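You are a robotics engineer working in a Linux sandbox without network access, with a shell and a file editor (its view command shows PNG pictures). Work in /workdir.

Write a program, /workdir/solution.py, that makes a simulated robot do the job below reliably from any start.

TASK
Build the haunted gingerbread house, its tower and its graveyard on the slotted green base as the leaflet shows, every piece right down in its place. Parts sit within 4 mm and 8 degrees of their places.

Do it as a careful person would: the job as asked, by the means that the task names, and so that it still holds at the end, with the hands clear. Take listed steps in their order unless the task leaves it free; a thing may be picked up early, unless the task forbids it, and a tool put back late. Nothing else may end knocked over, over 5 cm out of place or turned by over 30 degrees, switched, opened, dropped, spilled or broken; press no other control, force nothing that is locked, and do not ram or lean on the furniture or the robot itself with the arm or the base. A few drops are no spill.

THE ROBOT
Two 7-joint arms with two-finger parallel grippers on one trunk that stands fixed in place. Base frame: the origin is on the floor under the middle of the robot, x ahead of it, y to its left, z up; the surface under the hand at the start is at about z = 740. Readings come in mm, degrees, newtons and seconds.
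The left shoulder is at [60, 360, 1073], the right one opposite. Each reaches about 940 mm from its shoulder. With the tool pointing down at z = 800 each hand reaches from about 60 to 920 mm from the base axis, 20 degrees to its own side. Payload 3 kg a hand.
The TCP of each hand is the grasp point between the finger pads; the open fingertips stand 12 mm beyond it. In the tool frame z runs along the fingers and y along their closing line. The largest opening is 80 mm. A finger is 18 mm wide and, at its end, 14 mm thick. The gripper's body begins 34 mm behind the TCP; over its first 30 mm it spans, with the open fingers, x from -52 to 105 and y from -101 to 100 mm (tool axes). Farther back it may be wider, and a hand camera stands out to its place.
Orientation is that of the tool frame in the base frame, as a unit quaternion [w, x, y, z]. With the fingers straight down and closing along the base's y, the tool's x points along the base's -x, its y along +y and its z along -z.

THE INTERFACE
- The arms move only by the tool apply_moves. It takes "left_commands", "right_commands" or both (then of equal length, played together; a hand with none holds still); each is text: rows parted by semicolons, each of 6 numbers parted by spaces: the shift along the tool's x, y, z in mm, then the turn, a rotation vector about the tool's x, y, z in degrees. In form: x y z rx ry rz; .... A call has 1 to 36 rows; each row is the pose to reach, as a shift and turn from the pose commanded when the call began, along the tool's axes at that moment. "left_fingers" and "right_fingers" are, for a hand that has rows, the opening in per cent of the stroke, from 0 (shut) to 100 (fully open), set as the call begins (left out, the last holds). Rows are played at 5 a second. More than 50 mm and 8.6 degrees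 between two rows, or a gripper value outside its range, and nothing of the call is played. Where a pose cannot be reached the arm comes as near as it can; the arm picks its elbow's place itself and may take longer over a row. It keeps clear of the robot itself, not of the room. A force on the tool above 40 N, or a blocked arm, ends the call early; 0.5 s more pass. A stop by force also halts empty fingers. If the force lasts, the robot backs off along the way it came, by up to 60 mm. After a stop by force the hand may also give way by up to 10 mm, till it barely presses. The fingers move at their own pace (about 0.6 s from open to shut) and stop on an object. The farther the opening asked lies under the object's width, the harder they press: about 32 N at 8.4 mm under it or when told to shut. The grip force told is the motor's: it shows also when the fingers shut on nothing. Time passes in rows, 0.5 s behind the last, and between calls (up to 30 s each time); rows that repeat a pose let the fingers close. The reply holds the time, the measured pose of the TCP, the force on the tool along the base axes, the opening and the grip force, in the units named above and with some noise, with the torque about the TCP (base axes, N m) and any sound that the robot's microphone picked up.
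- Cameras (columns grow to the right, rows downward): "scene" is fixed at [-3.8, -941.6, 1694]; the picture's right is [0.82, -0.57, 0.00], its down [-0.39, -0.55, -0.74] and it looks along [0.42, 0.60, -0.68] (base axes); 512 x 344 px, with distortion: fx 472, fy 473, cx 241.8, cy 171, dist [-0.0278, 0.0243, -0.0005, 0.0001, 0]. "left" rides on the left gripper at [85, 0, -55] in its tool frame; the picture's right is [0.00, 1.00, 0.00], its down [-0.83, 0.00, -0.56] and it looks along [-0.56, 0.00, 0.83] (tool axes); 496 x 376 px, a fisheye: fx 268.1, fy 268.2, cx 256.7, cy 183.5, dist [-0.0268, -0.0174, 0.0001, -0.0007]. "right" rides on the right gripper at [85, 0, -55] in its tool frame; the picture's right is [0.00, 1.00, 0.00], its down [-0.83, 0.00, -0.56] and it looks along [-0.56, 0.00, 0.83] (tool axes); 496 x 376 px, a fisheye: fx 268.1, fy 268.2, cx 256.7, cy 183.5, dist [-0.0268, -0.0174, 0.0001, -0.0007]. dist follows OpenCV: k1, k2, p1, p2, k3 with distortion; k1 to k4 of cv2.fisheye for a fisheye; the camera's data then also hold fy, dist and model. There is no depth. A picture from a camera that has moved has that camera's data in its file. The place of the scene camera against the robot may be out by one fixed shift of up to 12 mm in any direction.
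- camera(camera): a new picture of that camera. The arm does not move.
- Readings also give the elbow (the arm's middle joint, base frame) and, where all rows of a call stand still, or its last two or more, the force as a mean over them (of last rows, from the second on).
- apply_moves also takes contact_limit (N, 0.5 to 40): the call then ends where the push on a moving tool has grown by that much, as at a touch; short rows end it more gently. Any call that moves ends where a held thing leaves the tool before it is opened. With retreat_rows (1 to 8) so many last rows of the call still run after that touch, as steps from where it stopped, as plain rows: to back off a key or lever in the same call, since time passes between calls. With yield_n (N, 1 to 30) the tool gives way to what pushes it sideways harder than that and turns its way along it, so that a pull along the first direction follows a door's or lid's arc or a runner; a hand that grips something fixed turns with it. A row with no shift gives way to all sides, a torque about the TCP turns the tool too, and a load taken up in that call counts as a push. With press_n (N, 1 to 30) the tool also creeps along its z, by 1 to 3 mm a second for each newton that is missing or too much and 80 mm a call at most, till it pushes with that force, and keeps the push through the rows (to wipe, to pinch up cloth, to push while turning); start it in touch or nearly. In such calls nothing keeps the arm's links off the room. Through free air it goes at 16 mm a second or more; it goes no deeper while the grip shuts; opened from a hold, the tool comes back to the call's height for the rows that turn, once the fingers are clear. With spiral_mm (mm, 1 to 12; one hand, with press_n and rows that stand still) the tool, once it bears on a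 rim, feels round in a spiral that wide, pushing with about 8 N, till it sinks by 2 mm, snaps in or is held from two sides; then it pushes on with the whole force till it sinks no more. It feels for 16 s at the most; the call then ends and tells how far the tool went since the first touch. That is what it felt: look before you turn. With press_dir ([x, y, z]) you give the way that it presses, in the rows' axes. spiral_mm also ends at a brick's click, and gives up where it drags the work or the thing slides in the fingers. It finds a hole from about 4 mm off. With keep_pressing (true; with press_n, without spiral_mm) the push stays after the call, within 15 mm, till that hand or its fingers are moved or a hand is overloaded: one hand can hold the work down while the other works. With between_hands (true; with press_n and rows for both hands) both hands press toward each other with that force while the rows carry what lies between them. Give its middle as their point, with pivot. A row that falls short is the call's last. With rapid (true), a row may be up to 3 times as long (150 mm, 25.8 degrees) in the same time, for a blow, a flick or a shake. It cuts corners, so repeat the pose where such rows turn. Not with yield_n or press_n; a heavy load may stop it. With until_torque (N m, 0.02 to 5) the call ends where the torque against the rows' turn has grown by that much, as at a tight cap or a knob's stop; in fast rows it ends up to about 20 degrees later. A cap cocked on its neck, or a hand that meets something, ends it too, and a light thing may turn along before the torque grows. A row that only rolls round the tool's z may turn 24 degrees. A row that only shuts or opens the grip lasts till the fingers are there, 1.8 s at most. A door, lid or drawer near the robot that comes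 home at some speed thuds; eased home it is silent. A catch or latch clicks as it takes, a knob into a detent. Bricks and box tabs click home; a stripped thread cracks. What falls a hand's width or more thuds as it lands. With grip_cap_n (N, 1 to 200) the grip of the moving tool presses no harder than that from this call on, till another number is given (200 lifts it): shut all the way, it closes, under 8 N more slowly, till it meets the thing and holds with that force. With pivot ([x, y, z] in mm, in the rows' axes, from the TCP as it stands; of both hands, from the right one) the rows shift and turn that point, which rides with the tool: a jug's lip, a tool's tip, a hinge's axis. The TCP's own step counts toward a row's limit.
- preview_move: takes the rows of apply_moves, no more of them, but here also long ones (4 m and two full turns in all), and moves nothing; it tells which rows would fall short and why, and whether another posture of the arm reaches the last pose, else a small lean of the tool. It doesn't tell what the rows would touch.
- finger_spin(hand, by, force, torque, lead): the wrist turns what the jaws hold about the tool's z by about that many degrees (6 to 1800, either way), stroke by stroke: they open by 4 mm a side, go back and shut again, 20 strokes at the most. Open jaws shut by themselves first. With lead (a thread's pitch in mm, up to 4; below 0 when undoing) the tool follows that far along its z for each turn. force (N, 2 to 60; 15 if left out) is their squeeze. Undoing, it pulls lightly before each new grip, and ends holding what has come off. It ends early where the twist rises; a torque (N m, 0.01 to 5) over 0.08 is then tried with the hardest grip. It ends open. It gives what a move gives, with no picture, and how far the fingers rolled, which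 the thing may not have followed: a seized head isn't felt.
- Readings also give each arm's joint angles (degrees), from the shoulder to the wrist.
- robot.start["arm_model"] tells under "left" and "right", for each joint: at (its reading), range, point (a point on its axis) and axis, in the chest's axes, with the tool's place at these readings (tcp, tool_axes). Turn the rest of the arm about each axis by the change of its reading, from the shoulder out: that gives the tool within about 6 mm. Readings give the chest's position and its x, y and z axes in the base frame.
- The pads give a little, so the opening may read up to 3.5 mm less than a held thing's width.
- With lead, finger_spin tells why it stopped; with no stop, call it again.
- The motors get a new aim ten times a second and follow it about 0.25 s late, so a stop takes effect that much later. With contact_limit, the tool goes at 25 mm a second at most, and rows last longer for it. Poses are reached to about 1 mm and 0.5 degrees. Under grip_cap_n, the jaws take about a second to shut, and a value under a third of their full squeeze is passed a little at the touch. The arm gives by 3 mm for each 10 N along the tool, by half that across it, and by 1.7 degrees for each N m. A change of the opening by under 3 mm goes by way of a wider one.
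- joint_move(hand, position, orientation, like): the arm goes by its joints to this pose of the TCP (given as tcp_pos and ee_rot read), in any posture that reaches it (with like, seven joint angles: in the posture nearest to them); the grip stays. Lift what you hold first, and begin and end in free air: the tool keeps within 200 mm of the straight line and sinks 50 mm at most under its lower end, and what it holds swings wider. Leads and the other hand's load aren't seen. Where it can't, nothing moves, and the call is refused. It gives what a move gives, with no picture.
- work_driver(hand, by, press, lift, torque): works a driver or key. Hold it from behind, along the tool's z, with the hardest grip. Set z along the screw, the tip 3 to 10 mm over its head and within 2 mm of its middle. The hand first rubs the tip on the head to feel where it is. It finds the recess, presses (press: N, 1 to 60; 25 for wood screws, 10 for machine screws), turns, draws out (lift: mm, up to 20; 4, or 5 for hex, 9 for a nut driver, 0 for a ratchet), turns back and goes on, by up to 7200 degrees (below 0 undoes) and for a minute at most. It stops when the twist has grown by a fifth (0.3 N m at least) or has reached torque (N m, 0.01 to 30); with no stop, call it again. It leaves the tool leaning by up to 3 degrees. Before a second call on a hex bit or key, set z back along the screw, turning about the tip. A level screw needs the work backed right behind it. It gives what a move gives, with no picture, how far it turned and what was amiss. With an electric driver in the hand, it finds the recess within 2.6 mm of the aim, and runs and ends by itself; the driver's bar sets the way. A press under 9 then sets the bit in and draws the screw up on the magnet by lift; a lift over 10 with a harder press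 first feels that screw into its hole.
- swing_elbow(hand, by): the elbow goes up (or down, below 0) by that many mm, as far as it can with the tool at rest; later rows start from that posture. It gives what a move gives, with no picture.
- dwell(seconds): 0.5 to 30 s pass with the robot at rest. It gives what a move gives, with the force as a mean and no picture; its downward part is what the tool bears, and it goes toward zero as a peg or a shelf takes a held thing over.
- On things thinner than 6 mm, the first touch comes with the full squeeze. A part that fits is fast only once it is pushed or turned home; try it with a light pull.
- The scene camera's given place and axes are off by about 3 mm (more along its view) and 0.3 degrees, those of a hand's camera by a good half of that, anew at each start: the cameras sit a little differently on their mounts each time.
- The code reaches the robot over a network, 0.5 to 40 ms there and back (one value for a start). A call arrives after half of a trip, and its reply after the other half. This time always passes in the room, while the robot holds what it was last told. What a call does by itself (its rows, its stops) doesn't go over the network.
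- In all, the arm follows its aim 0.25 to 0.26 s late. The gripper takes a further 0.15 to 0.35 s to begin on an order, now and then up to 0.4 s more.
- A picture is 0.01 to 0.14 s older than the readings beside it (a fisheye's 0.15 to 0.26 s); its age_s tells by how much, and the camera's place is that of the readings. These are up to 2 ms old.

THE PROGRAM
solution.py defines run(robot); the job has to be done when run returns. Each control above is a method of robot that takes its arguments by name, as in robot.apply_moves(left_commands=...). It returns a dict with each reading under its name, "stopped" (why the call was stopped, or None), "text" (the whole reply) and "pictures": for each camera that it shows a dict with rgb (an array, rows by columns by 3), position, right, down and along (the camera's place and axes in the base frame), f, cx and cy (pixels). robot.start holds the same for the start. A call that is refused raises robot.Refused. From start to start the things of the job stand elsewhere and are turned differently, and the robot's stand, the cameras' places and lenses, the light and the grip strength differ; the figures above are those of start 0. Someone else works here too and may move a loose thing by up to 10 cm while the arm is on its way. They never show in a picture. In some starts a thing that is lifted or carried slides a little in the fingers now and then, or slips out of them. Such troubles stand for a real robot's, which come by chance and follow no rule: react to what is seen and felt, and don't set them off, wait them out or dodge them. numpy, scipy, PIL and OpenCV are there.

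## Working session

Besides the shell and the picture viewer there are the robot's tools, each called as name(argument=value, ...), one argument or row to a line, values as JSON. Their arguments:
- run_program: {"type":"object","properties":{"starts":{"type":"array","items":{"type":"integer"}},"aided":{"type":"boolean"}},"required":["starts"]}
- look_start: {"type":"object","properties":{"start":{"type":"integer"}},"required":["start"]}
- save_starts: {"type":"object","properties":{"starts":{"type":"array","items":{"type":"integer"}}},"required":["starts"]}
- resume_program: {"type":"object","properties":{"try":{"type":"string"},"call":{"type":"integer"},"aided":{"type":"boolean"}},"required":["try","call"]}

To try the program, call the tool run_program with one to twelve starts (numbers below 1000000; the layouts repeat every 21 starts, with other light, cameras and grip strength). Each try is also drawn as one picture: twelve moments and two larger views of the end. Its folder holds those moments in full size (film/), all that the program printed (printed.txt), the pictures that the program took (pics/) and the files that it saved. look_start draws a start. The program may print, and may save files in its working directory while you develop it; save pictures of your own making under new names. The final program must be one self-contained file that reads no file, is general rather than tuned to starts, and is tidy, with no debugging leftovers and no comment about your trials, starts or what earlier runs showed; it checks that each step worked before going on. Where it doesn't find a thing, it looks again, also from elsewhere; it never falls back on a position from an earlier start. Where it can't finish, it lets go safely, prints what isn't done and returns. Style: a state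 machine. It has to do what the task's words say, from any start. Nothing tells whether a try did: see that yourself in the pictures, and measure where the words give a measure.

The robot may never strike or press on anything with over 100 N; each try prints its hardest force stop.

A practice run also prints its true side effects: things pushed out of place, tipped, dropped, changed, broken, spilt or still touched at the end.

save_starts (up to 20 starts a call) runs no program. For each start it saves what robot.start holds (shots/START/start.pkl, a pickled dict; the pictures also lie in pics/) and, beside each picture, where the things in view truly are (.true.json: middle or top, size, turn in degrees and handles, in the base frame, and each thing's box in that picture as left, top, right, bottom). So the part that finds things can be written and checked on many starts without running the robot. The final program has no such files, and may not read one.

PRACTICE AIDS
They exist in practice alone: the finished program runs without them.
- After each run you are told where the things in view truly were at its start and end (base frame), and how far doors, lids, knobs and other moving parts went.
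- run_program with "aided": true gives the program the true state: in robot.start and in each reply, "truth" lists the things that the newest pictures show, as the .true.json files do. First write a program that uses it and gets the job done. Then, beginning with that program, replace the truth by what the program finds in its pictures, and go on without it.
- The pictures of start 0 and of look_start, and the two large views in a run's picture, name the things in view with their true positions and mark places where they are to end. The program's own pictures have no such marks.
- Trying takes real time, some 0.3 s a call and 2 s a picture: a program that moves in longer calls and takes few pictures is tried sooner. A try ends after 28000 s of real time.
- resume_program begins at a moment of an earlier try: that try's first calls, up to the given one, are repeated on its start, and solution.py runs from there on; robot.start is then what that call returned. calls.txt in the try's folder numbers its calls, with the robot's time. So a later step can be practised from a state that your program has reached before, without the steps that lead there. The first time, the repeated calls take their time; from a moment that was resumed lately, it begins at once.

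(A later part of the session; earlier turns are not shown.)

```bash
cd /workdir/dev; sleep 240; cat s4a.out s4b.out
```

```text
43 19s low fenc 0.41 roof 101 | spir 97 | wide 89 **4mm 179deg | slim 86 | chim 71 | pump 80 | ghos 73/61
44 19s low fenc 0.55 roof 107 | spir 90 | wide 99 | slim 81 | chim 61 | pump 112 | ghos 81/58
45 18s low grav 0.67 roof 62 **6mm 3deg | spir 99 | wide 108 | slim 77 **6mm 1deg | chim 90 | pump 99 | ghos 63/61 **520mm 82deg
46 18s low grav 0.54 roof 67 **7mm 7deg | spir 93 | wide 82 | slim 68 | chim 63 | pump 83 | ghos 71/49
47 18s low fenc 0.36 roof 71/44 **7mm 3deg | spir 84/64 **4mm 2deg | wide 89 | slim 90 | chim 59 | pump 82 | ghos 67/60
48 18s low side 0.61 roof 57 **6mm 10deg | spir 104 | wide 97 | slim 96 | chim 56 | pump 81 | ghos 71/67
49 17s low fenc 0.70 roof 104 | spir 100 | wide 89 | slim 90 | chim 67 | pump 93 | ghos 79/66
50 18s low fenc 0.71 roof 85 **6mm 7deg | spir 91 | wide 119 | slim 99 | chim 78 | pump 101 | ghos 83/70
51 17s low side 0.58 roof 103 **3mm 3deg | spir 92 | wide 101 | slim 87 | chim 85 | pump 88 | ghos 73/48
52 16s low side 0.65 roof 95 **4mm 4deg | spir 86 | wide 101 | slim 92 | chim 73 | pump 101 | ghos 74/49
53 17s low fenc 0.66 roof 98 | spir 85 | wide 94 | slim 94 | chim 73 | pump 109 | ghos 48/44 **338mm 98deg
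54 18s low fenc 0.68 roof 94 **3mm 2deg | spir 89/69 | wide 85 | slim 93 | chim 75 | pump 78 **4mm 3deg | ghos 95/60
55 19s low side 0.64 roof 96 | spir 104/69 | wide 106 | slim 77 **9mm 179deg | chim 65 | pump 57 | ghos 64/42
56 16s low side 0.70 roof 105/41 **3mm 1deg | spir 100/73 | wide 98 | slim 108 | chim 85 | pump 101 | ghos 70/57
57 18s low fenc 0.78 roof 81 **4mm 9deg | spir 102 | wide 101 | slim 82 **1mm 7deg | chim 77 | pump 105 | ghos 102/67
58 16s low fenc 0.38 roof 68 **6mm 5deg | spir 74 **9mm 26deg | wide 83 | slim 60 **8mm 177deg | chim 45 **5mm 2deg | pump 83 | ghos 62/43 **6mm 5deg
59 17s low fenc 0.70 roof 74/41 **7mm 7deg | spir 88/78 **3mm 2deg | wide 105 | slim 95 | chim 79 | pump 94 | ghos 85/74
60 17s low fenc 0.68 roof 102 | spir 95/73 | wide 89 | slim 85 | chim 64 | pump 97 | ghos 99/42
61 17s low fenc 0.69 roof 106 | spir 95 | wide 100/44 | slim 101 | chim 83 | pump 117 | ghos 100/45
62 17s low grav 0.56 roof 67 **8mm 4deg | spir 85/51 **7mm 26deg | wide 94 | slim 61 **4mm 0deg | chim 66 | pump 82 | ghos 51/44 **12mm 98deg
63 17s low fenc 0.68 roof 115 | spir 107 | wide 114 | slim 91 **3mm 5deg | chim 97 | pump 114 | ghos 74/66
```

```bash
cd /workdir/dev; wc -l src/*.py; cat src/10_geom.py src/20_kit.py
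```

```text
   231 src/10_geom.py
   228 src/20_kit.py
   207 src/30_arm.py
   264 src/40_world.py
   285 src/45_plan.py
   190 src/50_body.py
   378 src/60_view.py
   286 src/70_search.py
   284 src/80_eyes.py
   362 src/90_builder.py
  2715 total
"""Builds the haunted gingerbread house on its slotted base, in the order of the leaflet.

Every part is modelled as a few convex solids. The models are fitted to the hand cameras'
pictures, grasps are chosen against them, and a state machine (class Builder) takes each part
from where it is seen to its place. Lengths are in mm, angles in degrees, poses are 4x4 matrices.
"""
from collections import Counter
from copy import deepcopy
from dataclasses import dataclass, field, replace
from enum import Enum, auto
from functools import cache, cached_property, lru_cache, partial
from itertools import product

import cv2
import numpy as np
from scipy.sparse.csgraph import dijkstra
from scipy.spatial import ConvexHull
from scipy.spatial.distance import cdist
from scipy.spatial.transform import Rotation

# ----------------------------------------------------------------------------------------------
# Geometry
# ----------------------------------------------------------------------------------------------

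UP = np.array([0.0, 0.0, 1.0])


def pose_of(place=(0, 0, 0), rotation=np.eye(3)):
    pose = np.eye(4)
    pose[:3, :3], pose[:3, 3] = rotation, place
    return pose


def shift(x=0.0, y=0.0, z=0.0):
    return pose_of((x, y, z))


def turn(x=0.0, y=0.0, z=0.0):
    """The turn by a rotation vector, as a pose."""
    return pose_of(rotation=Rotation.from_rotvec([x, y, z], degrees=True).as_matrix())


def inverse(pose):
    return np.linalg.inv(pose)


def carry(pose, points):
    """The points, given in the frame of the pose (or of each pose), in the frame outside it."""
    place = pose[:3, 3] if pose.ndim == 2 else pose[..., None, :3, 3]
    return points @ np.swapaxes(pose[..., :3, :3], -1, -2) + place


def unit(vectors):
    return vectors / np.maximum(np.linalg.norm(vectors, axis=-1, keepdims=True), 1e-9)


def dot(a, b):
    return (a * b).sum(-1)


def rotation_vector(rotation):
    return Rotation.from_matrix(rotation).as_rotvec(degrees=True)


def angle_between(a, b):
    return np.degrees(np.arccos(np.clip(dot(unit(a), unit(b)), -1, 1)))


def yaw_of(pose):
    return np.degrees(np.arctan2(pose[1, 0], pose[0, 0]))


def apart(a, b):
    """The distance and the angle between two poses."""
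    return np.linalg.norm(a[:3, 3] - b[:3, 3]), np.linalg.norm(rotation_vector(a[:3, :3].T @ b[:3, :3]))


def along_line(a, b, spacing):
    """Points spread evenly between a and b, and the length that each stands for."""
    length = np.linalg.norm(b - a)
    count = max(1, round(length / spacing))
    return a + np.outer((np.arange(count) + 0.5) / count, b - a), length / count


# A point on an edge: its direction, the normals of the two faces, and the way into the material.
EDGE = np.dtype([("at", float, 3), ("along", float, 3), ("one", float, 3), ("other", float, 3),
                 ("inward", float, 3), ("length", float), ("colour", int)])
# A point on a face.
SPOT = np.dtype([("at", float, 3), ("normal", float, 3), ("area", float), ("colour", int)])


def edge_points(a, b, one, other, inward, colour, spacing):
    points, length = along_line(a, b, spacing)
    return [(p, unit(b - a), one, other, unit(inward), length, colour) for p in points]


class Solid:
    """A convex piece of one colour."""

    def __init__(self, corners, colour, spacing=3.5):
        hull = ConvexHull(np.array(corners, float))
        self.colour, self.corners = colour, hull.points[hull.vertices]
        self.planes = np.unique(hull.equations.round(4), axis=0)
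        edges, spots = [], []
        for i, triangle in enumerate(hull.simplices):
            normal = hull.equations[i, :3]
            for k, j in enumerate(hull.neighbors[i]):
                beside = hull.equations[j, :3]
                if j > i and normal @ beside < 0.9999:
                    a, b = hull.points[np.delete(triangle, k)]
                    edges += edge_points(a, b, normal, beside, -normal - beside, colour, spacing)
            a, b, c = hull.points[triangle]
            area = np.linalg.norm(np.cross(b - a, c - a)) / 2
            count = max(1, round(area / (1.6 * spacing) ** 2))
            for n in range(count):
                u, v = np.sqrt((n + 0.5) / count), (0.5 + 0.618 * n) % 1
                spots.append((a + u * (b - a + v * (c - b)), normal, area / count, colour))
        self.edges, self.spots = np.array(edges, EDGE), np.array(spots, SPOT)

    def outside(self, points):
        """How far the points lie outside the solid (below zero: inside)."""
        return (points @ self.planes[:, :3].T + self.planes[:, 3]).max(-1)

    def entry(self, eye, rays):
        """How far each ray from the eye runs until it enters the solid (inf if it misses)."""
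        slope = rays @ self.planes[:, :3].T
        reach = -(eye @ self.planes[:, :3].T + self.planes[:, 3]) / np.where(slope == 0, 1e-12, slope)
        enter = np.where(slope < 0, reach, 0).max(1)
        return np.where(enter < np.where(slope >= 0, reach, np.inf).min(1), enter, np.inf)


def block(x, y, z, colour, spacing=3.5):
    return Solid(list(product(x, y, z)), colour, spacing)


def square(width, z, colour):
    return block((-width / 2, width / 2), (-width / 2, width / 2), z, colour)


def plate(outline, thickness, colour):
    """A flat piece with this outline in x and z."""
    return Solid([(x, y, z) for x, z in outline for y in (-thickness / 2, thickness / 2)], colour)


def circle(radius, count=20):
    angles = np.linspace(0, 2 * np.pi, count, endpoint=False)
    return radius * np.column_stack([np.cos(angles), np.sin(angles)])


def lathe(profile, colour):
    """A round piece about z with this profile of radius and height."""
    return Solid([(x, y, z) for radius, z in profile for x, y in circle(radius)], colour)


def rectangle(width, depth):
    return np.array([(-1, -1), (1, -1), (1, 1), (-1, 1)]) * (width / 2, depth / 2)


def slab(x, y, z, rounding, colour):
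    """A level board with rounded corners."""
    ring = circle(rounding, 12)
    inner = product((x[0] + rounding, x[1] - rounding), (y[0] + rounding, y[1] - rounding))
    return Solid([(u, v, w) for corner in inner for u, v in ring + corner for w in z], colour, 9)


def rim(outline, middle, colour):
    """The edge points of a level outline that has this colour around it."""
    corners = np.column_stack([outline, np.zeros(len(outline))]) + middle
    edges = []
    for a, b in zip(corners, np.roll(corners, -1, 0)):
        edges += edge_points(a, b, UP, -UP, np.cross(b - a, UP), colour, 6.0)
    return np.array(edges, EDGE)


def piping(outline, colour):
    """The points of a raised line that runs round this outline in x and z on both faces of a panel."""
    edges = []
    for side in (-1, 1):
        corners, face = np.array([(x, 4 * side, z) for x, z in outline], float), np.array([0.0, side, 0])
        for a, b in zip(corners, np.roll(corners, -1, 0)):
            edges += edge_points(a, b, face, -face, np.cross(b - a, face) - face, colour, 4.5)
    return np.array(edges, EDGE)


class Shape:
    """Convex solids that move as one, and rims drawn on them."""

    def __init__(self, solids, rims=()):
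        self.solids = solids
        self.corners = np.concatenate([s.corners for s in solids])
        self.middle = (self.corners.min(0) + self.corners.max(0)) / 2
        self.radius = np.linalg.norm(self.corners - self.middle, axis=1).max()
        edges, spots = np.concatenate([s.edges for s in solids]), np.concatenate([s.spots for s in solids])
        self.spots = spots[self.outside(spots["at"] + 0.3 * spots["normal"]) > 0]
        self.edges = np.concatenate([edges, *rims])
        self.skin = np.concatenate([self.corners, edges["at"], self.spots["at"]])

    def outside(self, points):
        return np.min([s.outside(points) for s in self.solids], axis=0)

    def entry(self, pose, eye, rays):
        """How far each ray runs until it meets the shape at this pose."""
        eye, rays = carry(inverse(pose), eye), rays @ pose[:3, :3]
        reach = np.full(len(rays), np.inf)
        near = np.linalg.norm(np.cross(rays, self.middle - eye), axis=1) < self.radius
        if near.any():
            reach[near] = np.min([s.entry(eye, rays[near]) for s in self.solids], axis=0)
        return reach

    def outline(self, pose, eye):
        """The edge points of the shape at this pose that the eye sees against something else."""
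        eye, edges = carry(inverse(pose), eye), self.edges
        sight = unit(edges["at"] - eye)
        keep = dot(sight, edges["one"]) * dot(sight, edges["other"]) < 0
        edges, sight = edges[keep], sight[keep]
        outward = np.cross(sight, edges["along"])
        edges["length"] *= np.linalg.norm(outward, axis=1)
        outward = -unit(outward) * np.sign(dot(outward, edges["inward"]))[:, None]
        flat = dot(edges["one"], edges["other"]) < -0.999
        beside, reach = unit(edges["at"] + 0.7 * outward - eye), np.linalg.norm(edges["at"] - eye, axis=1)
        keep = np.ones(len(edges), bool)
        for solid in self.solids:
            met = solid.entry(eye, beside)
            hidden = np.where(edges["colour"] == solid.colour, met < np.inf, met < reach + 1)
            keep &= np.where(flat, met > reach - 6, ~hidden)
        edges = edges[keep]
        edges["at"], edges["along"] = carry(pose, edges["at"]), edges["along"] @ pose[:3, :3].T
        edges["inward"] = -outward[keep] @ pose[:3, :3].T
        return edges


# ----------------------------------------------------------------------------------------------
# The kit. A part's frame has z up and its origin where the part's tab or peg meets its body.
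# ----------------------------------------------------------------------------------------------

PALE, BLUE, WOOD, GREEN, BISCUIT, PURPLE, ORANGE, BRICK, STONE, LIQUORICE, YELLOW, BLACK, ICING = range(13)

TABLE_Z, RACK_Z, BASE_Z = 740.0, 764.5, 768.0
PEG, PANEL, PLAY = 9.5, 7.0, 1.0


@dataclass(eq=False)
class Kind:
    """A sort of part.
    holds: places for the pads, as (middle, heading of the closing line, its slant, cost).
    peg: the length of its tab, or the sort of its peg.
    sides: in how many headings it has the same form; faces: in how many it also looks the same.
    rests: the tilts at which it can rest. marks: spots of colour that tell how it is turned."""
    name: str
    shape: Shape
    holds: list
    peg: object = None
    sides: int = 2
    faces: int = 2
    rests: tuple = (0, 90)
    marks: np.ndarray = None

    def twist(self, steps):
        return turn(z=360 * steps / self.sides)

    def fits(self, peg):
        """Whether it can stand in the slot or hole that is made for this tab or peg."""
        if all(isinstance(length, (int, float)) for length in (peg, self.peg)):
            return peg >= self.peg
        return peg is not None and peg == self.peg


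ACROSS, ALONG, ROUND = 0, 90, 24


def tab(length, colour):
    return block((-length / 2, length / 2), (-PANEL / 2, PANEL / 2), (-PEG, 0), colour)


def round_peg(colour):
    return lathe([(6.0, -PEG), (6.9, 1 - PEG), (6.9, 0)], colour)


def marks(colour, *places):
    """Spots of this colour at these (place, normal)."""
    return np.array([(place, normal, 1, colour) for place, normal in places], SPOT)


def face_holds(*places):
    """Holds across a panel's thickness at these (x, z, cost) and at their mirror images."""
    return [((side * x, 0, z), ACROSS, 0, cost) for x, z, cost in places for side in {1, -1 if x else 1}]


def middle_holds(heading, *places):
    """Holds on a part's axis at these (z, cost)."""
    return [((0, 0, z), heading, 0, cost) for z, cost in places]


TAB_HOLDS = middle_holds(ALONG, (-11, 2))


def gable(name, tab_length):
    wall = plate([(-45, 0), (45, 0), (45, 59.5), (0, 104.5), (-45, 59.5)], PANEL, BISCUIT)
    holds = face_holds((0, 84, 0), (0, 91, 0.2), (12, 76, 0.1), (23, 65, 0.1), (34, 52, 0.3), (34, 32, 0.5))
    holds += [((side * 15.2, 0, 77.5), ALONG, side * 22.5, 12) for side in (-1, 1)] + TAB_HOLDS
    icing = piping([(-42, 4), (42, 4), (42, 58), (0, 100), (-42, 58)], ICING)
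    return Kind(name, Shape([wall, tab(tab_length, BISCUIT)], [icing]), holds, tab_length)


def side_wall():
    wall = block((-30.5, 30.5), (-PANEL / 2, PANEL / 2), (0, 58), BISCUIT)
    holds = face_holds((0, 47, 0), (0, 53, 0.2), (20, 48, 0.2), (23, 53, 0.4))
    holds += middle_holds(ALONG, (47, 0.2), (53, 0.3), (32, 0.2), (12, 0.6)) + TAB_HOLDS
    icing = piping([(-27.5, 4), (27.5, 4), (27.5, 55), (-27.5, 55)], ICING)
    return Kind("side wall", Shape([wall, tab(40, BISCUIT)], [icing]), holds, 40)


def fence():
    solids = [tab(56, STONE), block((-36.5, 36.5), (-PANEL / 2, PANEL / 2), (0, 7), STONE),
              block((-36.5, 36.5), (-PANEL / 2, PANEL / 2), (14.5, 19), STONE)]
    solids += [plate([(x - 3.5, 7), (x + 3.5, 7), (x + 3.5, 23), (x, 28.5), (x - 3.5, 23)], PANEL, STONE)
               for x in range(-33, 34, 11)]
    holds = face_holds((0, 14, 0), (0, 20, 0.2), (11, 16, 0.1), (22, 16, 0.2), (27.5, 19, 0.4))
    return Kind("fence", Shape(solids), holds + middle_holds(ALONG, (15, 0.8), (19, 0.9), (6, 1)) + TAB_HOLDS, 56)


def gravestone():
    head = [(x, 22 + z) for x, z in circle(13, 16) if z > -1] + [(-13, 0), (13, 0)]
    holds = face_holds((0, 20, 0), (0, 27, 0.1), (6, 23, 0.2), (8, 27, 0.3))
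    holds += middle_holds(ALONG, (18, 0.1), (25, 0.3), (5, 0.8))
    return Kind("gravestone", Shape([plate(head, PANEL, STONE), tab(16, STONE)]), holds, 16)


def tree():
    solids = [tab(21.5, LIQUORICE), block((-12.5, 12.5), (-PANEL / 2, PANEL / 2), (0, 6), LIQUORICE),
              plate([(-5, 6), (5, 6), (4.2, 79), (0, 82), (-4.2, 79)], PANEL, LIQUORICE)]
    for side in (-1, 1):
        for a, b, radius in (((0, 32), (18, 44), 3), ((18, 44), (20, 58), 3),
                             ((0, 62), (12, 73), 2.6), ((12, 73), (13.5, 87), 2.6)):
            ends = [(side * (x + u), z + v) for x, z in (a, b) for u, v in circle(radius, 8)]
            solids.append(plate(ends, PANEL, LIQUORICE))
    holds = face_holds((0, 68, 0), (0, 75, 0.2), (0, 58, 0.2)) + middle_holds(ALONG, (81, 0.7), (55, 0.5), (47, 0.5), (18, 0.6), (-2, 1))
    return Kind("tree", Shape(solids), holds, 21.5)


def roof():
    slopes = [plate([(0, 51), (0, 58.2), (side * 58.2, 0), (side * 51, 0)], 91.5, PURPLE) for side in (-1, 1)]
    holds = middle_holds(ACROSS, (68, 0.1), (71, 0.2)) + middle_holds(ALONG, (63, 0), (67, 0.1))
    holds += [((45, y, 9.6), ALONG, 135, 3) for y in (-33, 0, 33)]
    return Kind("roof", Shape(slopes + [square(22, (48, 72.4), PURPLE)]), holds)


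def drum(name, radius, height, window_z):
    body = lathe([(radius, 0), (radius, height)], BISCUIT)
    holds = middle_holds(ACROSS, (height - 22, 0), (height - 13, 0.05), (height - 6, 0.3), (7, 0.8))

    def around(headings, *heights):
        normals = [turn(z=heading)[:3, 0] for heading in headings]
        return [(radius * normal + z * UP, normal) for normal in normals for z in heights]

    across = [heading + 57 * aside / radius for heading in range(0, 360, 90) for aside in range(-4, 5, 2)]
    windows, ring = around(across, window_z - 5, window_z + 4), around(range(0, 360, 9), height - 1.3)
    looks = np.concatenate([marks(YELLOW, *windows), marks(ICING, *ring)])
    return Kind(name, Shape([body, round_peg(BISCUIT)]), holds, "round", ROUND, 4, (0, 90, 180), looks)


def spire():
    solids = [lathe([(20.3, 0), (21.2, 5), (19.3, 11), (15, 18), (9.2, 26)], PURPLE),
              lathe([(9.2, 26), (0.8, 48.4)], PURPLE), round_peg(PURPLE)]
    return Kind("spire", Shape(solids), middle_holds(ACROSS, (7, 0), (11, 0.1), (1, 0.8)), "round", ROUND, ROUND, (0, 31, 116))


def chimney():
    cap = [(x, y, z) for width, z in ((21.6, 19.7), (21.6, 23), (19.6, 24.5)) for x, y in rectangle(width, width)]
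    solids = [square(12, (-PEG, 0), BRICK), square(18, (0, 19.7), BRICK), Solid(cap, PALE)]
    return Kind("chimney", Shape(solids), middle_holds(ACROSS, (17, 0), (22, 0.1), (0, 0.8)), "square", 4, 4, (0, 84, 180))


def pumpkin():
    solids = [lathe([(8, 0), (12.7, 4), (14.3, 9), (14.2, 13), (12.4, 18), (7, 21)], ORANGE), round_peg(ORANGE),
              square(3.4, (20.5, 27), ORANGE)]
    holds = middle_holds(ACROSS, (12, 0), (15, 0.2), (6, 0.8))
    return Kind("pumpkin", Shape(solids), holds, "round", ROUND, ROUND, (0, 58, 145), marks(BLACK, ((0, 0, 23), UP)))


def ghost():
    body = lathe([(14.4, 0), (13.2, 12), (11.7, 22), (9.8, 29), (7.4, 34), (4.4, 37), (1, 38.8)], PALE)
    holds = middle_holds(ACROSS, (13, 0), (19, 0.1), (24, 0.4), (4, 0.8))
    face = marks(BLACK, ((-4.3, -10.1, 27.3), (-0.4, -0.9, 0.2)), ((4.3, -10.1, 27.3), (0.4, -0.9, 0.2)),
                 ((0, -12.2, 20.3), (0, -1, 0.1)))
    return Kind("ghost", Shape([body, round_peg(PALE)]), holds, "round", ROUND, 1, (0, 98), face)


KINDS = {kind.name: kind for kind in (
    side_wall(), gable("window gable", 70), gable("door gable", 50), roof(), drum("wide drum", 20, 52, 22),
    drum("slim drum", 16, 40, 19), spire(), chimney(), pumpkin(), ghost(), tree(), gravestone(), fence())}


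@dataclass(eq=False)
class Place:
    """Where a part may be put: its pose on the base, on the bench or on the part named. The leaflet's
    places have the number of their step and, once it is there, their part. Where there is no
    socket, the part just lies."""
    step: int
    kind: str
    pose: np.ndarray
    on: str = "base"
    socket: bool = True
    part: object = None


def leaflet_places():
    return [Place(2, "side wall", shift(16.5, 30) @ turn(z=90)), Place(2, "side wall", shift(-66.5, 30) @ turn(z=90)),
            Place(2, "window gable", shift(-25, 65)), Place(3, "door gable", shift(-25, -5)),
            Place(4, "roof", shift(-25, 30, 53.2)),
            Place(5, "wide drum", shift(72, 42)), Place(5, "slim drum", shift(z=52), "wide drum"),
            Place(6, "spire", shift(z=40), "slim drum"), Place(6, "chimney", shift(z=72.6), "roof"),
            Place(7, "pumpkin", shift(-66, -40)), Place(7, "ghost", shift(-108, -34)),
            Place(7, "tree", shift(-110, 40)),
            Place(8, "gravestone", shift(32, -36)), Place(8, "gravestone", shift(70, -36)),
            Place(8, "gravestone", shift(108, -36)),
            Place(9, "fence", shift(-90, -76)), Place(9, "fence", shift(70, -76))]


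def base_shape():
    """The green base, with its origin in the middle of its top."""
    slots = [(-25, 65, 70, PANEL), (-25, -5, 50, PANEL), (-66.5, 30, PANEL, 40), (16.5, 30, PANEL, 40),
             (-110, 40, 22, PANEL), (32, -36, 16, PANEL), (70, -36, 16, PANEL), (108, -36, 16, PANEL),
             (-90, -76, 56, PANEL), (70, -76, 56, PANEL)]
    rims = [rim(rectangle(w + PLAY, d + PLAY), (x, y, 0), GREEN) for x, y, w, d in slots]
    rims += [rim(circle(7.7, 12), (x, y, 0), GREEN) for x, y in ((72, 42), (-108, -34), (-66, -40))]
    rims += [rim(rectangle(23.1, 10.6), (-25 + 2 * (-1) ** n, -20 - 15 * n, 0.6), GREEN) for n in range(5)]
    return Shape([slab((-142, 142), (-92, 92), (-16, 0), 8, GREEN)], rims)


# The bench is the mat with its two racks; its origin is the mat's middle, level with the racks' tops.
RACK_SLOTS = [("window gable", -215, 100), ("tree", -320, 100), ("door gable", -215, 10), ("side wall", -320, 10),
              ("side wall", -215, -45), ("fence", -320, -45), ("fence", -215, -100),
              ("gravestone", 195, -112), ("gravestone", 253, -112), ("gravestone", 311, -112)]
RACK_HOLES = [("wide drum", 195, 0), ("slim drum", 265, 0), ("spire", 335, 0), ("pumpkin", 195, -60), ("ghost", 265, -60),
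              ("chimney", 335, -60)]


def bench_shape():
    slabs = [slab((-387, 387), (-162, 162), (-24.5, -12.5), 5, BLUE),
             slab((-365, -164), (-122, 122), (-12.5, 0), 6, WOOD), slab((165, 365), (-130, 30), (-12.5, 0), 6, WOOD)]
    return Shape(slabs, [rim(rectangle(13, 13) if name == "chimney" else circle(7.7, 12), (x, y, 0), WOOD)
                         for name, x, y in RACK_HOLES])


def leaflet_shape():
    """The leaning sheet and its green view from above, with the origin in the middle of its foot."""
    lean = shift(z=2) @ turn(x=-28.5)
    boxes = ((((-210, 210), (0, 3), (0, 299)), PALE), (((73, 179), (-1.5, 0), (12, 80)), GREEN),
             (((95, 137), (-2, -1.5), (41, 74)), PURPLE))
    return Shape([Solid(carry(lean, np.array(list(product(*box)), float)), colour, 9) for box, colour in boxes])


BASE, BENCH, LEAFLET = base_shape(), bench_shape(), leaflet_shape()
PATH = Shape([block((-39, -11), (-86, -14), (0, 0.6), PALE, 100)])
# The part of the table that is searched, and the drop before it, in the bench's frame.
TABLE_TOP, BRINK = block((-560, 560), (-205, 260), (-200, 200), PALE, 900), Shape([block((-1500, 1500), (-1500, -205), (-26, -25), PALE, 900)])
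```

```bash
cd /workdir/dev; cat src/70_search.py
```

```text
# ----------------------------------------------------------------------------------------------
# Finding things in the pictures
# ----------------------------------------------------------------------------------------------

MAP_STEP = 4.0
MAP = np.stack(np.meshgrid(np.arange(250, 1200, MAP_STEP), np.arange(-800, 700, MAP_STEP), [0], indexing="ij"), -1)[:, :, 0]
MARKED = 0.1
# Steps (x, y and a turn) over the table, to the next poses on the level, and to the next poses at any tilt.
SWEEP = np.array(list(product(range(-2, 3), range(-2, 3), [0], [0], [0])), float)
TIPPING = np.array(list(product((0, -1, 1), repeat=5)), float)
SLIDING = TIPPING[~TIPPING[:, 2:4].any(1)]
# Tilts to all sides, and steps from one fit to where a better one may be.
ROCKING = np.pad(np.vstack([[0, 0], circle(1, 36)]), ((0, 0), (2, 1)))
HOPS = np.vstack([np.diag([5, 5, 14, 14, 12]), -np.diag([5, 5, 14, 14, 12]), np.outer([90, 180, 270], (0, 0, 0, 0, 1))])


@cache
def telling_spots(shape, count):
    """Spots of equal area, spread over the shape's telling faces."""
    spots = shape.spots
    if shape.radius > 100:
        spots = spots[(spots["colour"] != PALE) & (spots["normal"] @ (0, -0.3, 1) > 0.5)]
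    total = np.cumsum(spots["area"])
    spots = spots[np.searchsorted(total, (np.arange(count) + 0.5) / count * total[-1])]
    spots["area"] = total[-1] / count
    return spots


def moved(poses, pivot, steps):
    """Each pose after each step, the turn being about the pivot in its own frame."""
    pivots = carry(poses, pivot[None])[:, None, 0]
    result = np.tile(np.eye(4), (len(poses), len(steps), 1, 1))
    result[..., :3, :3] = Rotation.from_rotvec(steps[:, 2:], degrees=True).as_matrix() @ poses[:, None, :3, :3]
    result[..., :3, 3] = pivots + steps[:, :3] * (1, 1, 0) - result[..., :3, :3] @ pivot
    return result


@cache
def tumbles(kind):
    """Turns that spread evenly over all the ways in which a part of this kind may lie."""
    rolls = [0] if kind.sides == ROUND else range(0, 360 // kind.sides, 30)
    return np.array([turn(z=heading) @ turn(x=tilt) @ turn(z=roll)
                     for heading, tilt, roll in product(range(0, 360, 30), range(0, 181, 30), rolls) if tilt % 180 or not roll])


def read_marks(views, kind, pose, others):
    """The turn about the part's own axis that best lays its marks where the views show them, how much
    of them then shows, and what share that is of those in sight."""
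    if kind.marks is None:
        return np.eye(4), 0.0, 0.0
    angles = np.arange(-180 / kind.faces, 180 / kind.faces, 1.5) if kind.faces < kind.sides else np.zeros(1)
    shown, seen = mark_shares(views, kind, pose @ np.array([turn(z=angle) for angle in angles]), others)
    best = np.argmax(shown - 1e-4 * np.abs(angles))
    share = shown[best] / (seen[best] + 0.5)
    return turn(z=angles[best]), shown[best] * (share > MARKED), share


def seatings(kind, pose):
    """The poses that a part may have in the socket for this pose: upright or, if it is a panel, leaning."""
    upright = shift(*pose[:3, 3]) @ turn(z=yaw_of(pose))
    return [upright @ turn(x=lean) for lean in ((0, -7, 7) if kind.sides == 2 and kind.peg else (0,))]


class Lie(Enum):
    SEATED = auto()
    LOOSE = auto()
    PROPPED = auto()


@dataclass
class Sighting:
    """A pose, how the part lies there, and what the views say of it: their verdict, how well the part's
    colours fill it, and what read_marks tells."""
    pose: np.ndarray
    lie: Lie
    verdict: Verdict
    fill: float
    spin: np.ndarray = None
    faced: float = 0.0
    marked: float = 0.0

    @property
    def worth(self):
        worth = self.verdict.edges + 0.4 * (self.fill - self.verdict.around) + 0.5 * self.marked
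        worth += 0.08 * (self.lie is Lie.SEATED and self.pose[2, 2] > 0.998) - 0.07 * (self.lie is Lie.PROPPED)
        return worth * self.verdict.seen / (self.verdict.seen + 50)


class Search:
    """The search for one thing: first for patches of its colours that nothing known explains, then
    for the poses that cover most of such a patch, which are then fitted and judged by their edges."""

    def __init__(self, views, world, thing):
        self.views, self.world, self.thing, self.shape = views, world, thing, thing.shape
        self.others = world.seen(thing)
        self.spots = telling_spots(self.shape, 200 if self.shape.radius > 100 else 70)
        self.pivot = self.spots["at"].mean(0)
        self.size = np.sqrt(np.mean(dot(self.spots["at"] - self.pivot, self.spots["at"] - self.pivot)))
        explained = [other for other in self.others if other is not world.bench and not (other is world.base and thing.kind)]
        screens = screens_of(explained)
        if thing.kind and not thing.seated:
            screens += [(PATH, world.base.pose), (BRINK, world.bench.pose)]
        self.fields = [view.field * view.bare(screens) for view in views]
        self.clues = [{colour: (self.chance(view, colour) - 0.35) * field for colour in np.unique(self.spots["colour"])}
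                      for view, field in zip(views, self.fields)]

    def chance(self, view, colour):
        """How likely each pixel is to show this colour of the thing; a panel's windows, door and icing count as biscuit."""
        if colour in (PALE, STONE):
            return view.chances(colour) * np.maximum(view.relief, 1 - view.bare(screens_of([self.world.bench]))) * self.off_rims(view)
        if colour == BISCUIT and self.thing.kind.sides == 2:
            decked = np.max([view.chances(each) for each in (BISCUIT, YELLOW, PURPLE)], axis=0)
            return cv2.morphologyEx(decked, cv2.MORPH_CLOSE, np.ones((7, 7)))
        return view.chances(colour)

    def off_rims(self, view):
        """A picture that is one except along the rims of the mat and the racks, where mixed colours look pale."""
        clear = np.ones(view.rgb.shape[:2], np.float32)
        for solid in BENCH.solids:
            corners = carry(self.world.bench.pose, solid.edges["at"][np.abs(solid.edges["along"][:, 2]) < 0.5])
            ways = 5 * solid.edges["along"][np.abs(solid.edges["along"][:, 2]) < 0.5] @ self.world.bench.pose[:3, :3].T
            lines = view.pixels(np.stack([corners - ways, corners + ways], 1))[dot(unit(corners - view.eye), view.pose[:3, 2]) > 0.5]
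            cv2.polylines(clear, list(np.rint(lines).astype(np.int32)), False, 0.3, 4)
        return clear

    def resting(self, poses):
        """The poses at the height at which the thing would rest."""
        if self.thing.kind:
            return self.world.laid_down(self.shape, poses)
        poses[..., 2, 3] = self.thing.level
        return poses

    def seeds(self, count, near=()):
        """The middles of the likeliest patches on a map of the table; those near these poses are likelier."""
        points = MAP.copy()
        if self.thing.kind:
            points[..., 2] = self.world.floor(points) + 0.9 * self.size
        else:
            points[..., 2] = self.thing.level + self.pivot[2]
        colours = [colour for colour in self.clues[0] if (self.spots["colour"] == colour).mean() > 0.15]
        sums = np.zeros((1 + len(colours), *MAP.shape[:2]), np.float32)
        for view, field, clues in zip(self.views, self.fields, self.clues):
            pixels, pictures = view.pixels(points), [field] + [np.abs(clues[colour] + 0.35 * field) for colour in colours]
            sums += view.scale(points) * np.array([sample(picture, pixels) for picture in pictures])
        shares = [cv2.GaussianBlur((total / (sums[0] + 0.5)) ** 1.5, (0, 0), 0.4 * self.size / MAP_STEP) for total in sums[1:]]
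        share = np.prod(shares, axis=0) ** (1 / len(shares))
        if self.thing.kind:
            ways = np.rint(circle(1.5 * self.shape.radius / MAP_STEP, 16)[:8]).astype(int)
            share -= 0.8 * np.max([np.minimum(np.roll(share, way, (0, 1)), np.roll(share, -way, (0, 1))) for way in ways], axis=0)
            share *= TABLE_TOP.outside(carry(inverse(self.world.bench.pose), points)) < 0
        for pose in near:
            share *= 1 + np.exp(-(np.linalg.norm(points - pose[:3, 3], axis=-1) / 150) ** 2)
        found = []
        while len(found) < count and share.max() > 0.05:
            cell = np.unravel_index(share.argmax(), share.shape)
            found.append(points[cell])
            share[np.linalg.norm(points - points[cell], axis=-1) < 1.5 * self.size] = 0
        return found

    def cover(self, poses, chosen):
        """For each pose, the clues that the thing would cover in the chosen views, and its area there."""
        at, normals = carry(poses, self.spots["at"]), self.spots["normal"] @ np.swapaxes(poses[..., :3, :3], -1, -2)
        total, area = np.zeros((2, *poses.shape[:-2]))
        for number in chosen:
            view, sight = self.views[number], self.views[number].eye - at
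            pixels = view.pixels(at)
            sizes = np.maximum(0, np.einsum("...i,...i", sight, normals)) * np.einsum("...i,...i", sight, sight) ** -1.5
            for colour, clue in self.clues[number].items():
                which = self.spots["colour"] == colour
                total += dot(sample(clue, pixels[..., which, :]), sizes[..., which])
            area += dot(sample(self.fields[number], pixels), sizes)
        return total, area

    def best_views(self, place, count=5):
        """The numbers of the views that show most of what is at this place."""
        points = place + self.size * np.vstack([np.zeros(3), np.eye(3), -np.eye(3)[:2]])
        worths = np.array([sample(field, view.pixels(points)).mean() * view.scale(place)
                           for view, field in zip(self.views, self.fields)])
        return [number for number in np.argsort(-worths)[:count] if worths[number] > 0.15]

    def stands(self):
        """The ways in which the thing may stand or lie, by its tilt. The bench and the leaflet face the robot."""
        kind = self.thing.kind
        if kind:
            spans = [(tilt, 0, 360 if tilt % 180 else 360 / kind.sides) for tilt in kind.rests]
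        else:
            spans = [(0, 0, 360) if self.thing is self.world.base else (0, -130, -49)]
        return [np.array([turn(z=heading) @ turn(x=tilt) for heading in np.arange(*span, 20)]) for tilt, *span in spans]

    def rough_poses(self, seed, stands, chosen, resting, nudges):
        """The resting poses near the seed that cover most, each unlike the others."""
        poses, steps, step = shift(*seed) @ stands @ shift(*-self.pivot), SWEEP, 0.45 * self.size
        rounds = ((6, 1), (4, 0.5), (3, 0.25), (3, 0.12)) if nudges is SLIDING else ((16, 1), (10, 0.5), (8, 0.4), (6, 0.25), (6, 0.12))
        for keep, share in rounds:
            trials = resting(moved(poses, self.pivot, steps * (step, step, 20, 20, 20) * share))
            totals = self.cover(trials, chosen)[0]
            ranked, poses, steps = trials[np.arange(len(trials)), totals.argmax(1)][np.argsort(-totals.max(1))], [], nudges
            for pose in ranked:
                if len(poses) < keep and all(apart(pose, other)[1] > 35 for other in poses):
                    poses.append(pose)
            poses = np.array(poses)
        return poses

    def props(self, seed):
        """Ways to lay poses down at any tilt: on the table, mat, racks and base, and also on the parts near the seed."""
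        points = np.concatenate([self.shape.corners, self.shape.skin[::len(self.shape.skin) // 90]])
        near = [other for other in self.others if other.kind
                and np.linalg.norm((other.middle - seed)[:2]) < 0.6 * (other.shape.radius + self.shape.radius)]
        return [partial(laid_on, Terrain([self.world.bench, self.world.base] + props).heights, points)
                for props in [[]] + [near] * bool(near)]

    def settled(self, pose, resting):
        """The pose after the part has tipped as far as it would."""
        for tilt in (6, 6, 3, 3, 1.5, 1.5, 0.7, 0.3):
            trials = resting(moved(pose[None], self.pivot, tilt * ROCKING)[0])
            pose = trials[carry(trials, self.pivot[None])[:, 0, 2].argmin()]
        return pose

    def sighting(self, pose, lie, chosen):
        """The pose fitted to the chosen views, and what they say of it."""
        views, kind = [self.views[number] for number in chosen], self.thing.kind
        turning = 0.001 if kind and kind.sides == ROUND else 1
        if not kind:
            guess, reaches = level_guess(self.thing, pose), (16, 10, 6, 3, 2)
        elif lie is Lie.SEATED:
            guess, reaches = Guess(self.thing, pose, pose, (0.8, 0.8, 0.3, 1, 0.5, 30 * turning / kind.shape.radius)), (3, 2, 1.5)
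        elif lie is Lie.PROPPED:
            guess, reaches = level_guess(self.thing, pose, 8, 4, 10, 20), (6, 5, 3.5, 2.5, 2)
        else:
            upright = abs(pose[2, 2]) > 0.998
            guess, reaches = level_guess(self.thing, pose, 8, 0.4, 0.3, 20 * turning ** upright), (5, 3.5, 2.5, 2)
        fit(views, [guess], self.others, reaches)
        pose = guess.pose
        total, area = self.cover(pose, chosen)
        found = Sighting(pose, lie, judge(views, self.shape, pose, self.others), total / (0.65 * area + 1e-12))
        if kind:
            found.spin, found.faced, found.marked = read_marks(views, kind, pose, self.others)
        if kind and lie is not Lie.SEATED:
            sunk = max(0, self.resting(pose)[2, 3] - pose[2, 3])
            found.pose, found.verdict.edges = shift(z=sunk) @ pose, found.verdict.edges - 0.05 * max(0, sunk - 2)
        return found

    def sightings(self, seed):
        kind, chosen = self.thing.kind, self.best_views(seed, 5 if self.thing.kind else 8)
        if not chosen:
            return []
        trials = [(pose, Lie.LOOSE) for stands in self.stands()
                  for pose in self.rough_poses(seed, stands, chosen, self.resting, SLIDING)]
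        if kind:
            sockets = [pose for pose in map(self.world.goal, self.world.sockets(self.thing))
                       if np.linalg.norm((pose[:3, 3] - seed)[:2]) < 25]
            trials += [(pose, Lie.SEATED) for socket in sockets for pose in seatings(kind, socket)]
        if self.thing.fallen:
            trials += [(pose, Lie.PROPPED) for resting in self.props(seed)
                       for pose in self.rough_poses(seed, tumbles(kind), chosen[:3], resting, TIPPING)]
        return [self.sighting(pose, lie, chosen) for pose, lie in trials]

    def near(self, poses, seated):
        """The best of the sightings that begin at these poses."""
        lie = Lie.SEATED if seated else Lie.LOOSE
        return max((self.sighting(pose, lie, range(len(self.views))) for pose in poses), key=lambda found: found.worth)

    def polished(self, found):
        """The best sighting that hops from this one lead to, with the part at rest if the views allow."""
        middle = carry(found.pose, self.pivot)
        chosen, props = self.best_views(middle), self.props(middle)
        for _ in range(4):
            hops = HOPS if found.lie is Lie.PROPPED else HOPS[~HOPS[:, 2:4].any(1)]
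            trials = [(pose, found.lie) for pose in moved(found.pose[None], self.pivot, hops)[0]]
            trials += [(self.settled(found.pose, resting), Lie.LOOSE) for resting in props] + [(found.pose, Lie.PROPPED)]
            best = max((self.sighting(pose, lie, chosen) for pose, lie in trials), key=lambda each: each.worth)
            if best.worth < found.worth + 0.01:
                break
            found = best
        return found

    def best(self, seeds, poses=()):
        """The best sighting near the seeds or at these poses."""
        found = [each for seed in seeds for each in self.sightings(seed)]
        found += [self.sighting(pose, Lie.LOOSE, self.best_views(carry(pose, self.pivot))) for pose in poses]
        found.sort(key=lambda each: -each.worth)
        if self.thing.fallen:
            found += [self.polished(each) for each in found[:3] if each.lie is not Lie.SEATED]
        return max(found, key=lambda each: each.worth, default=None)
```

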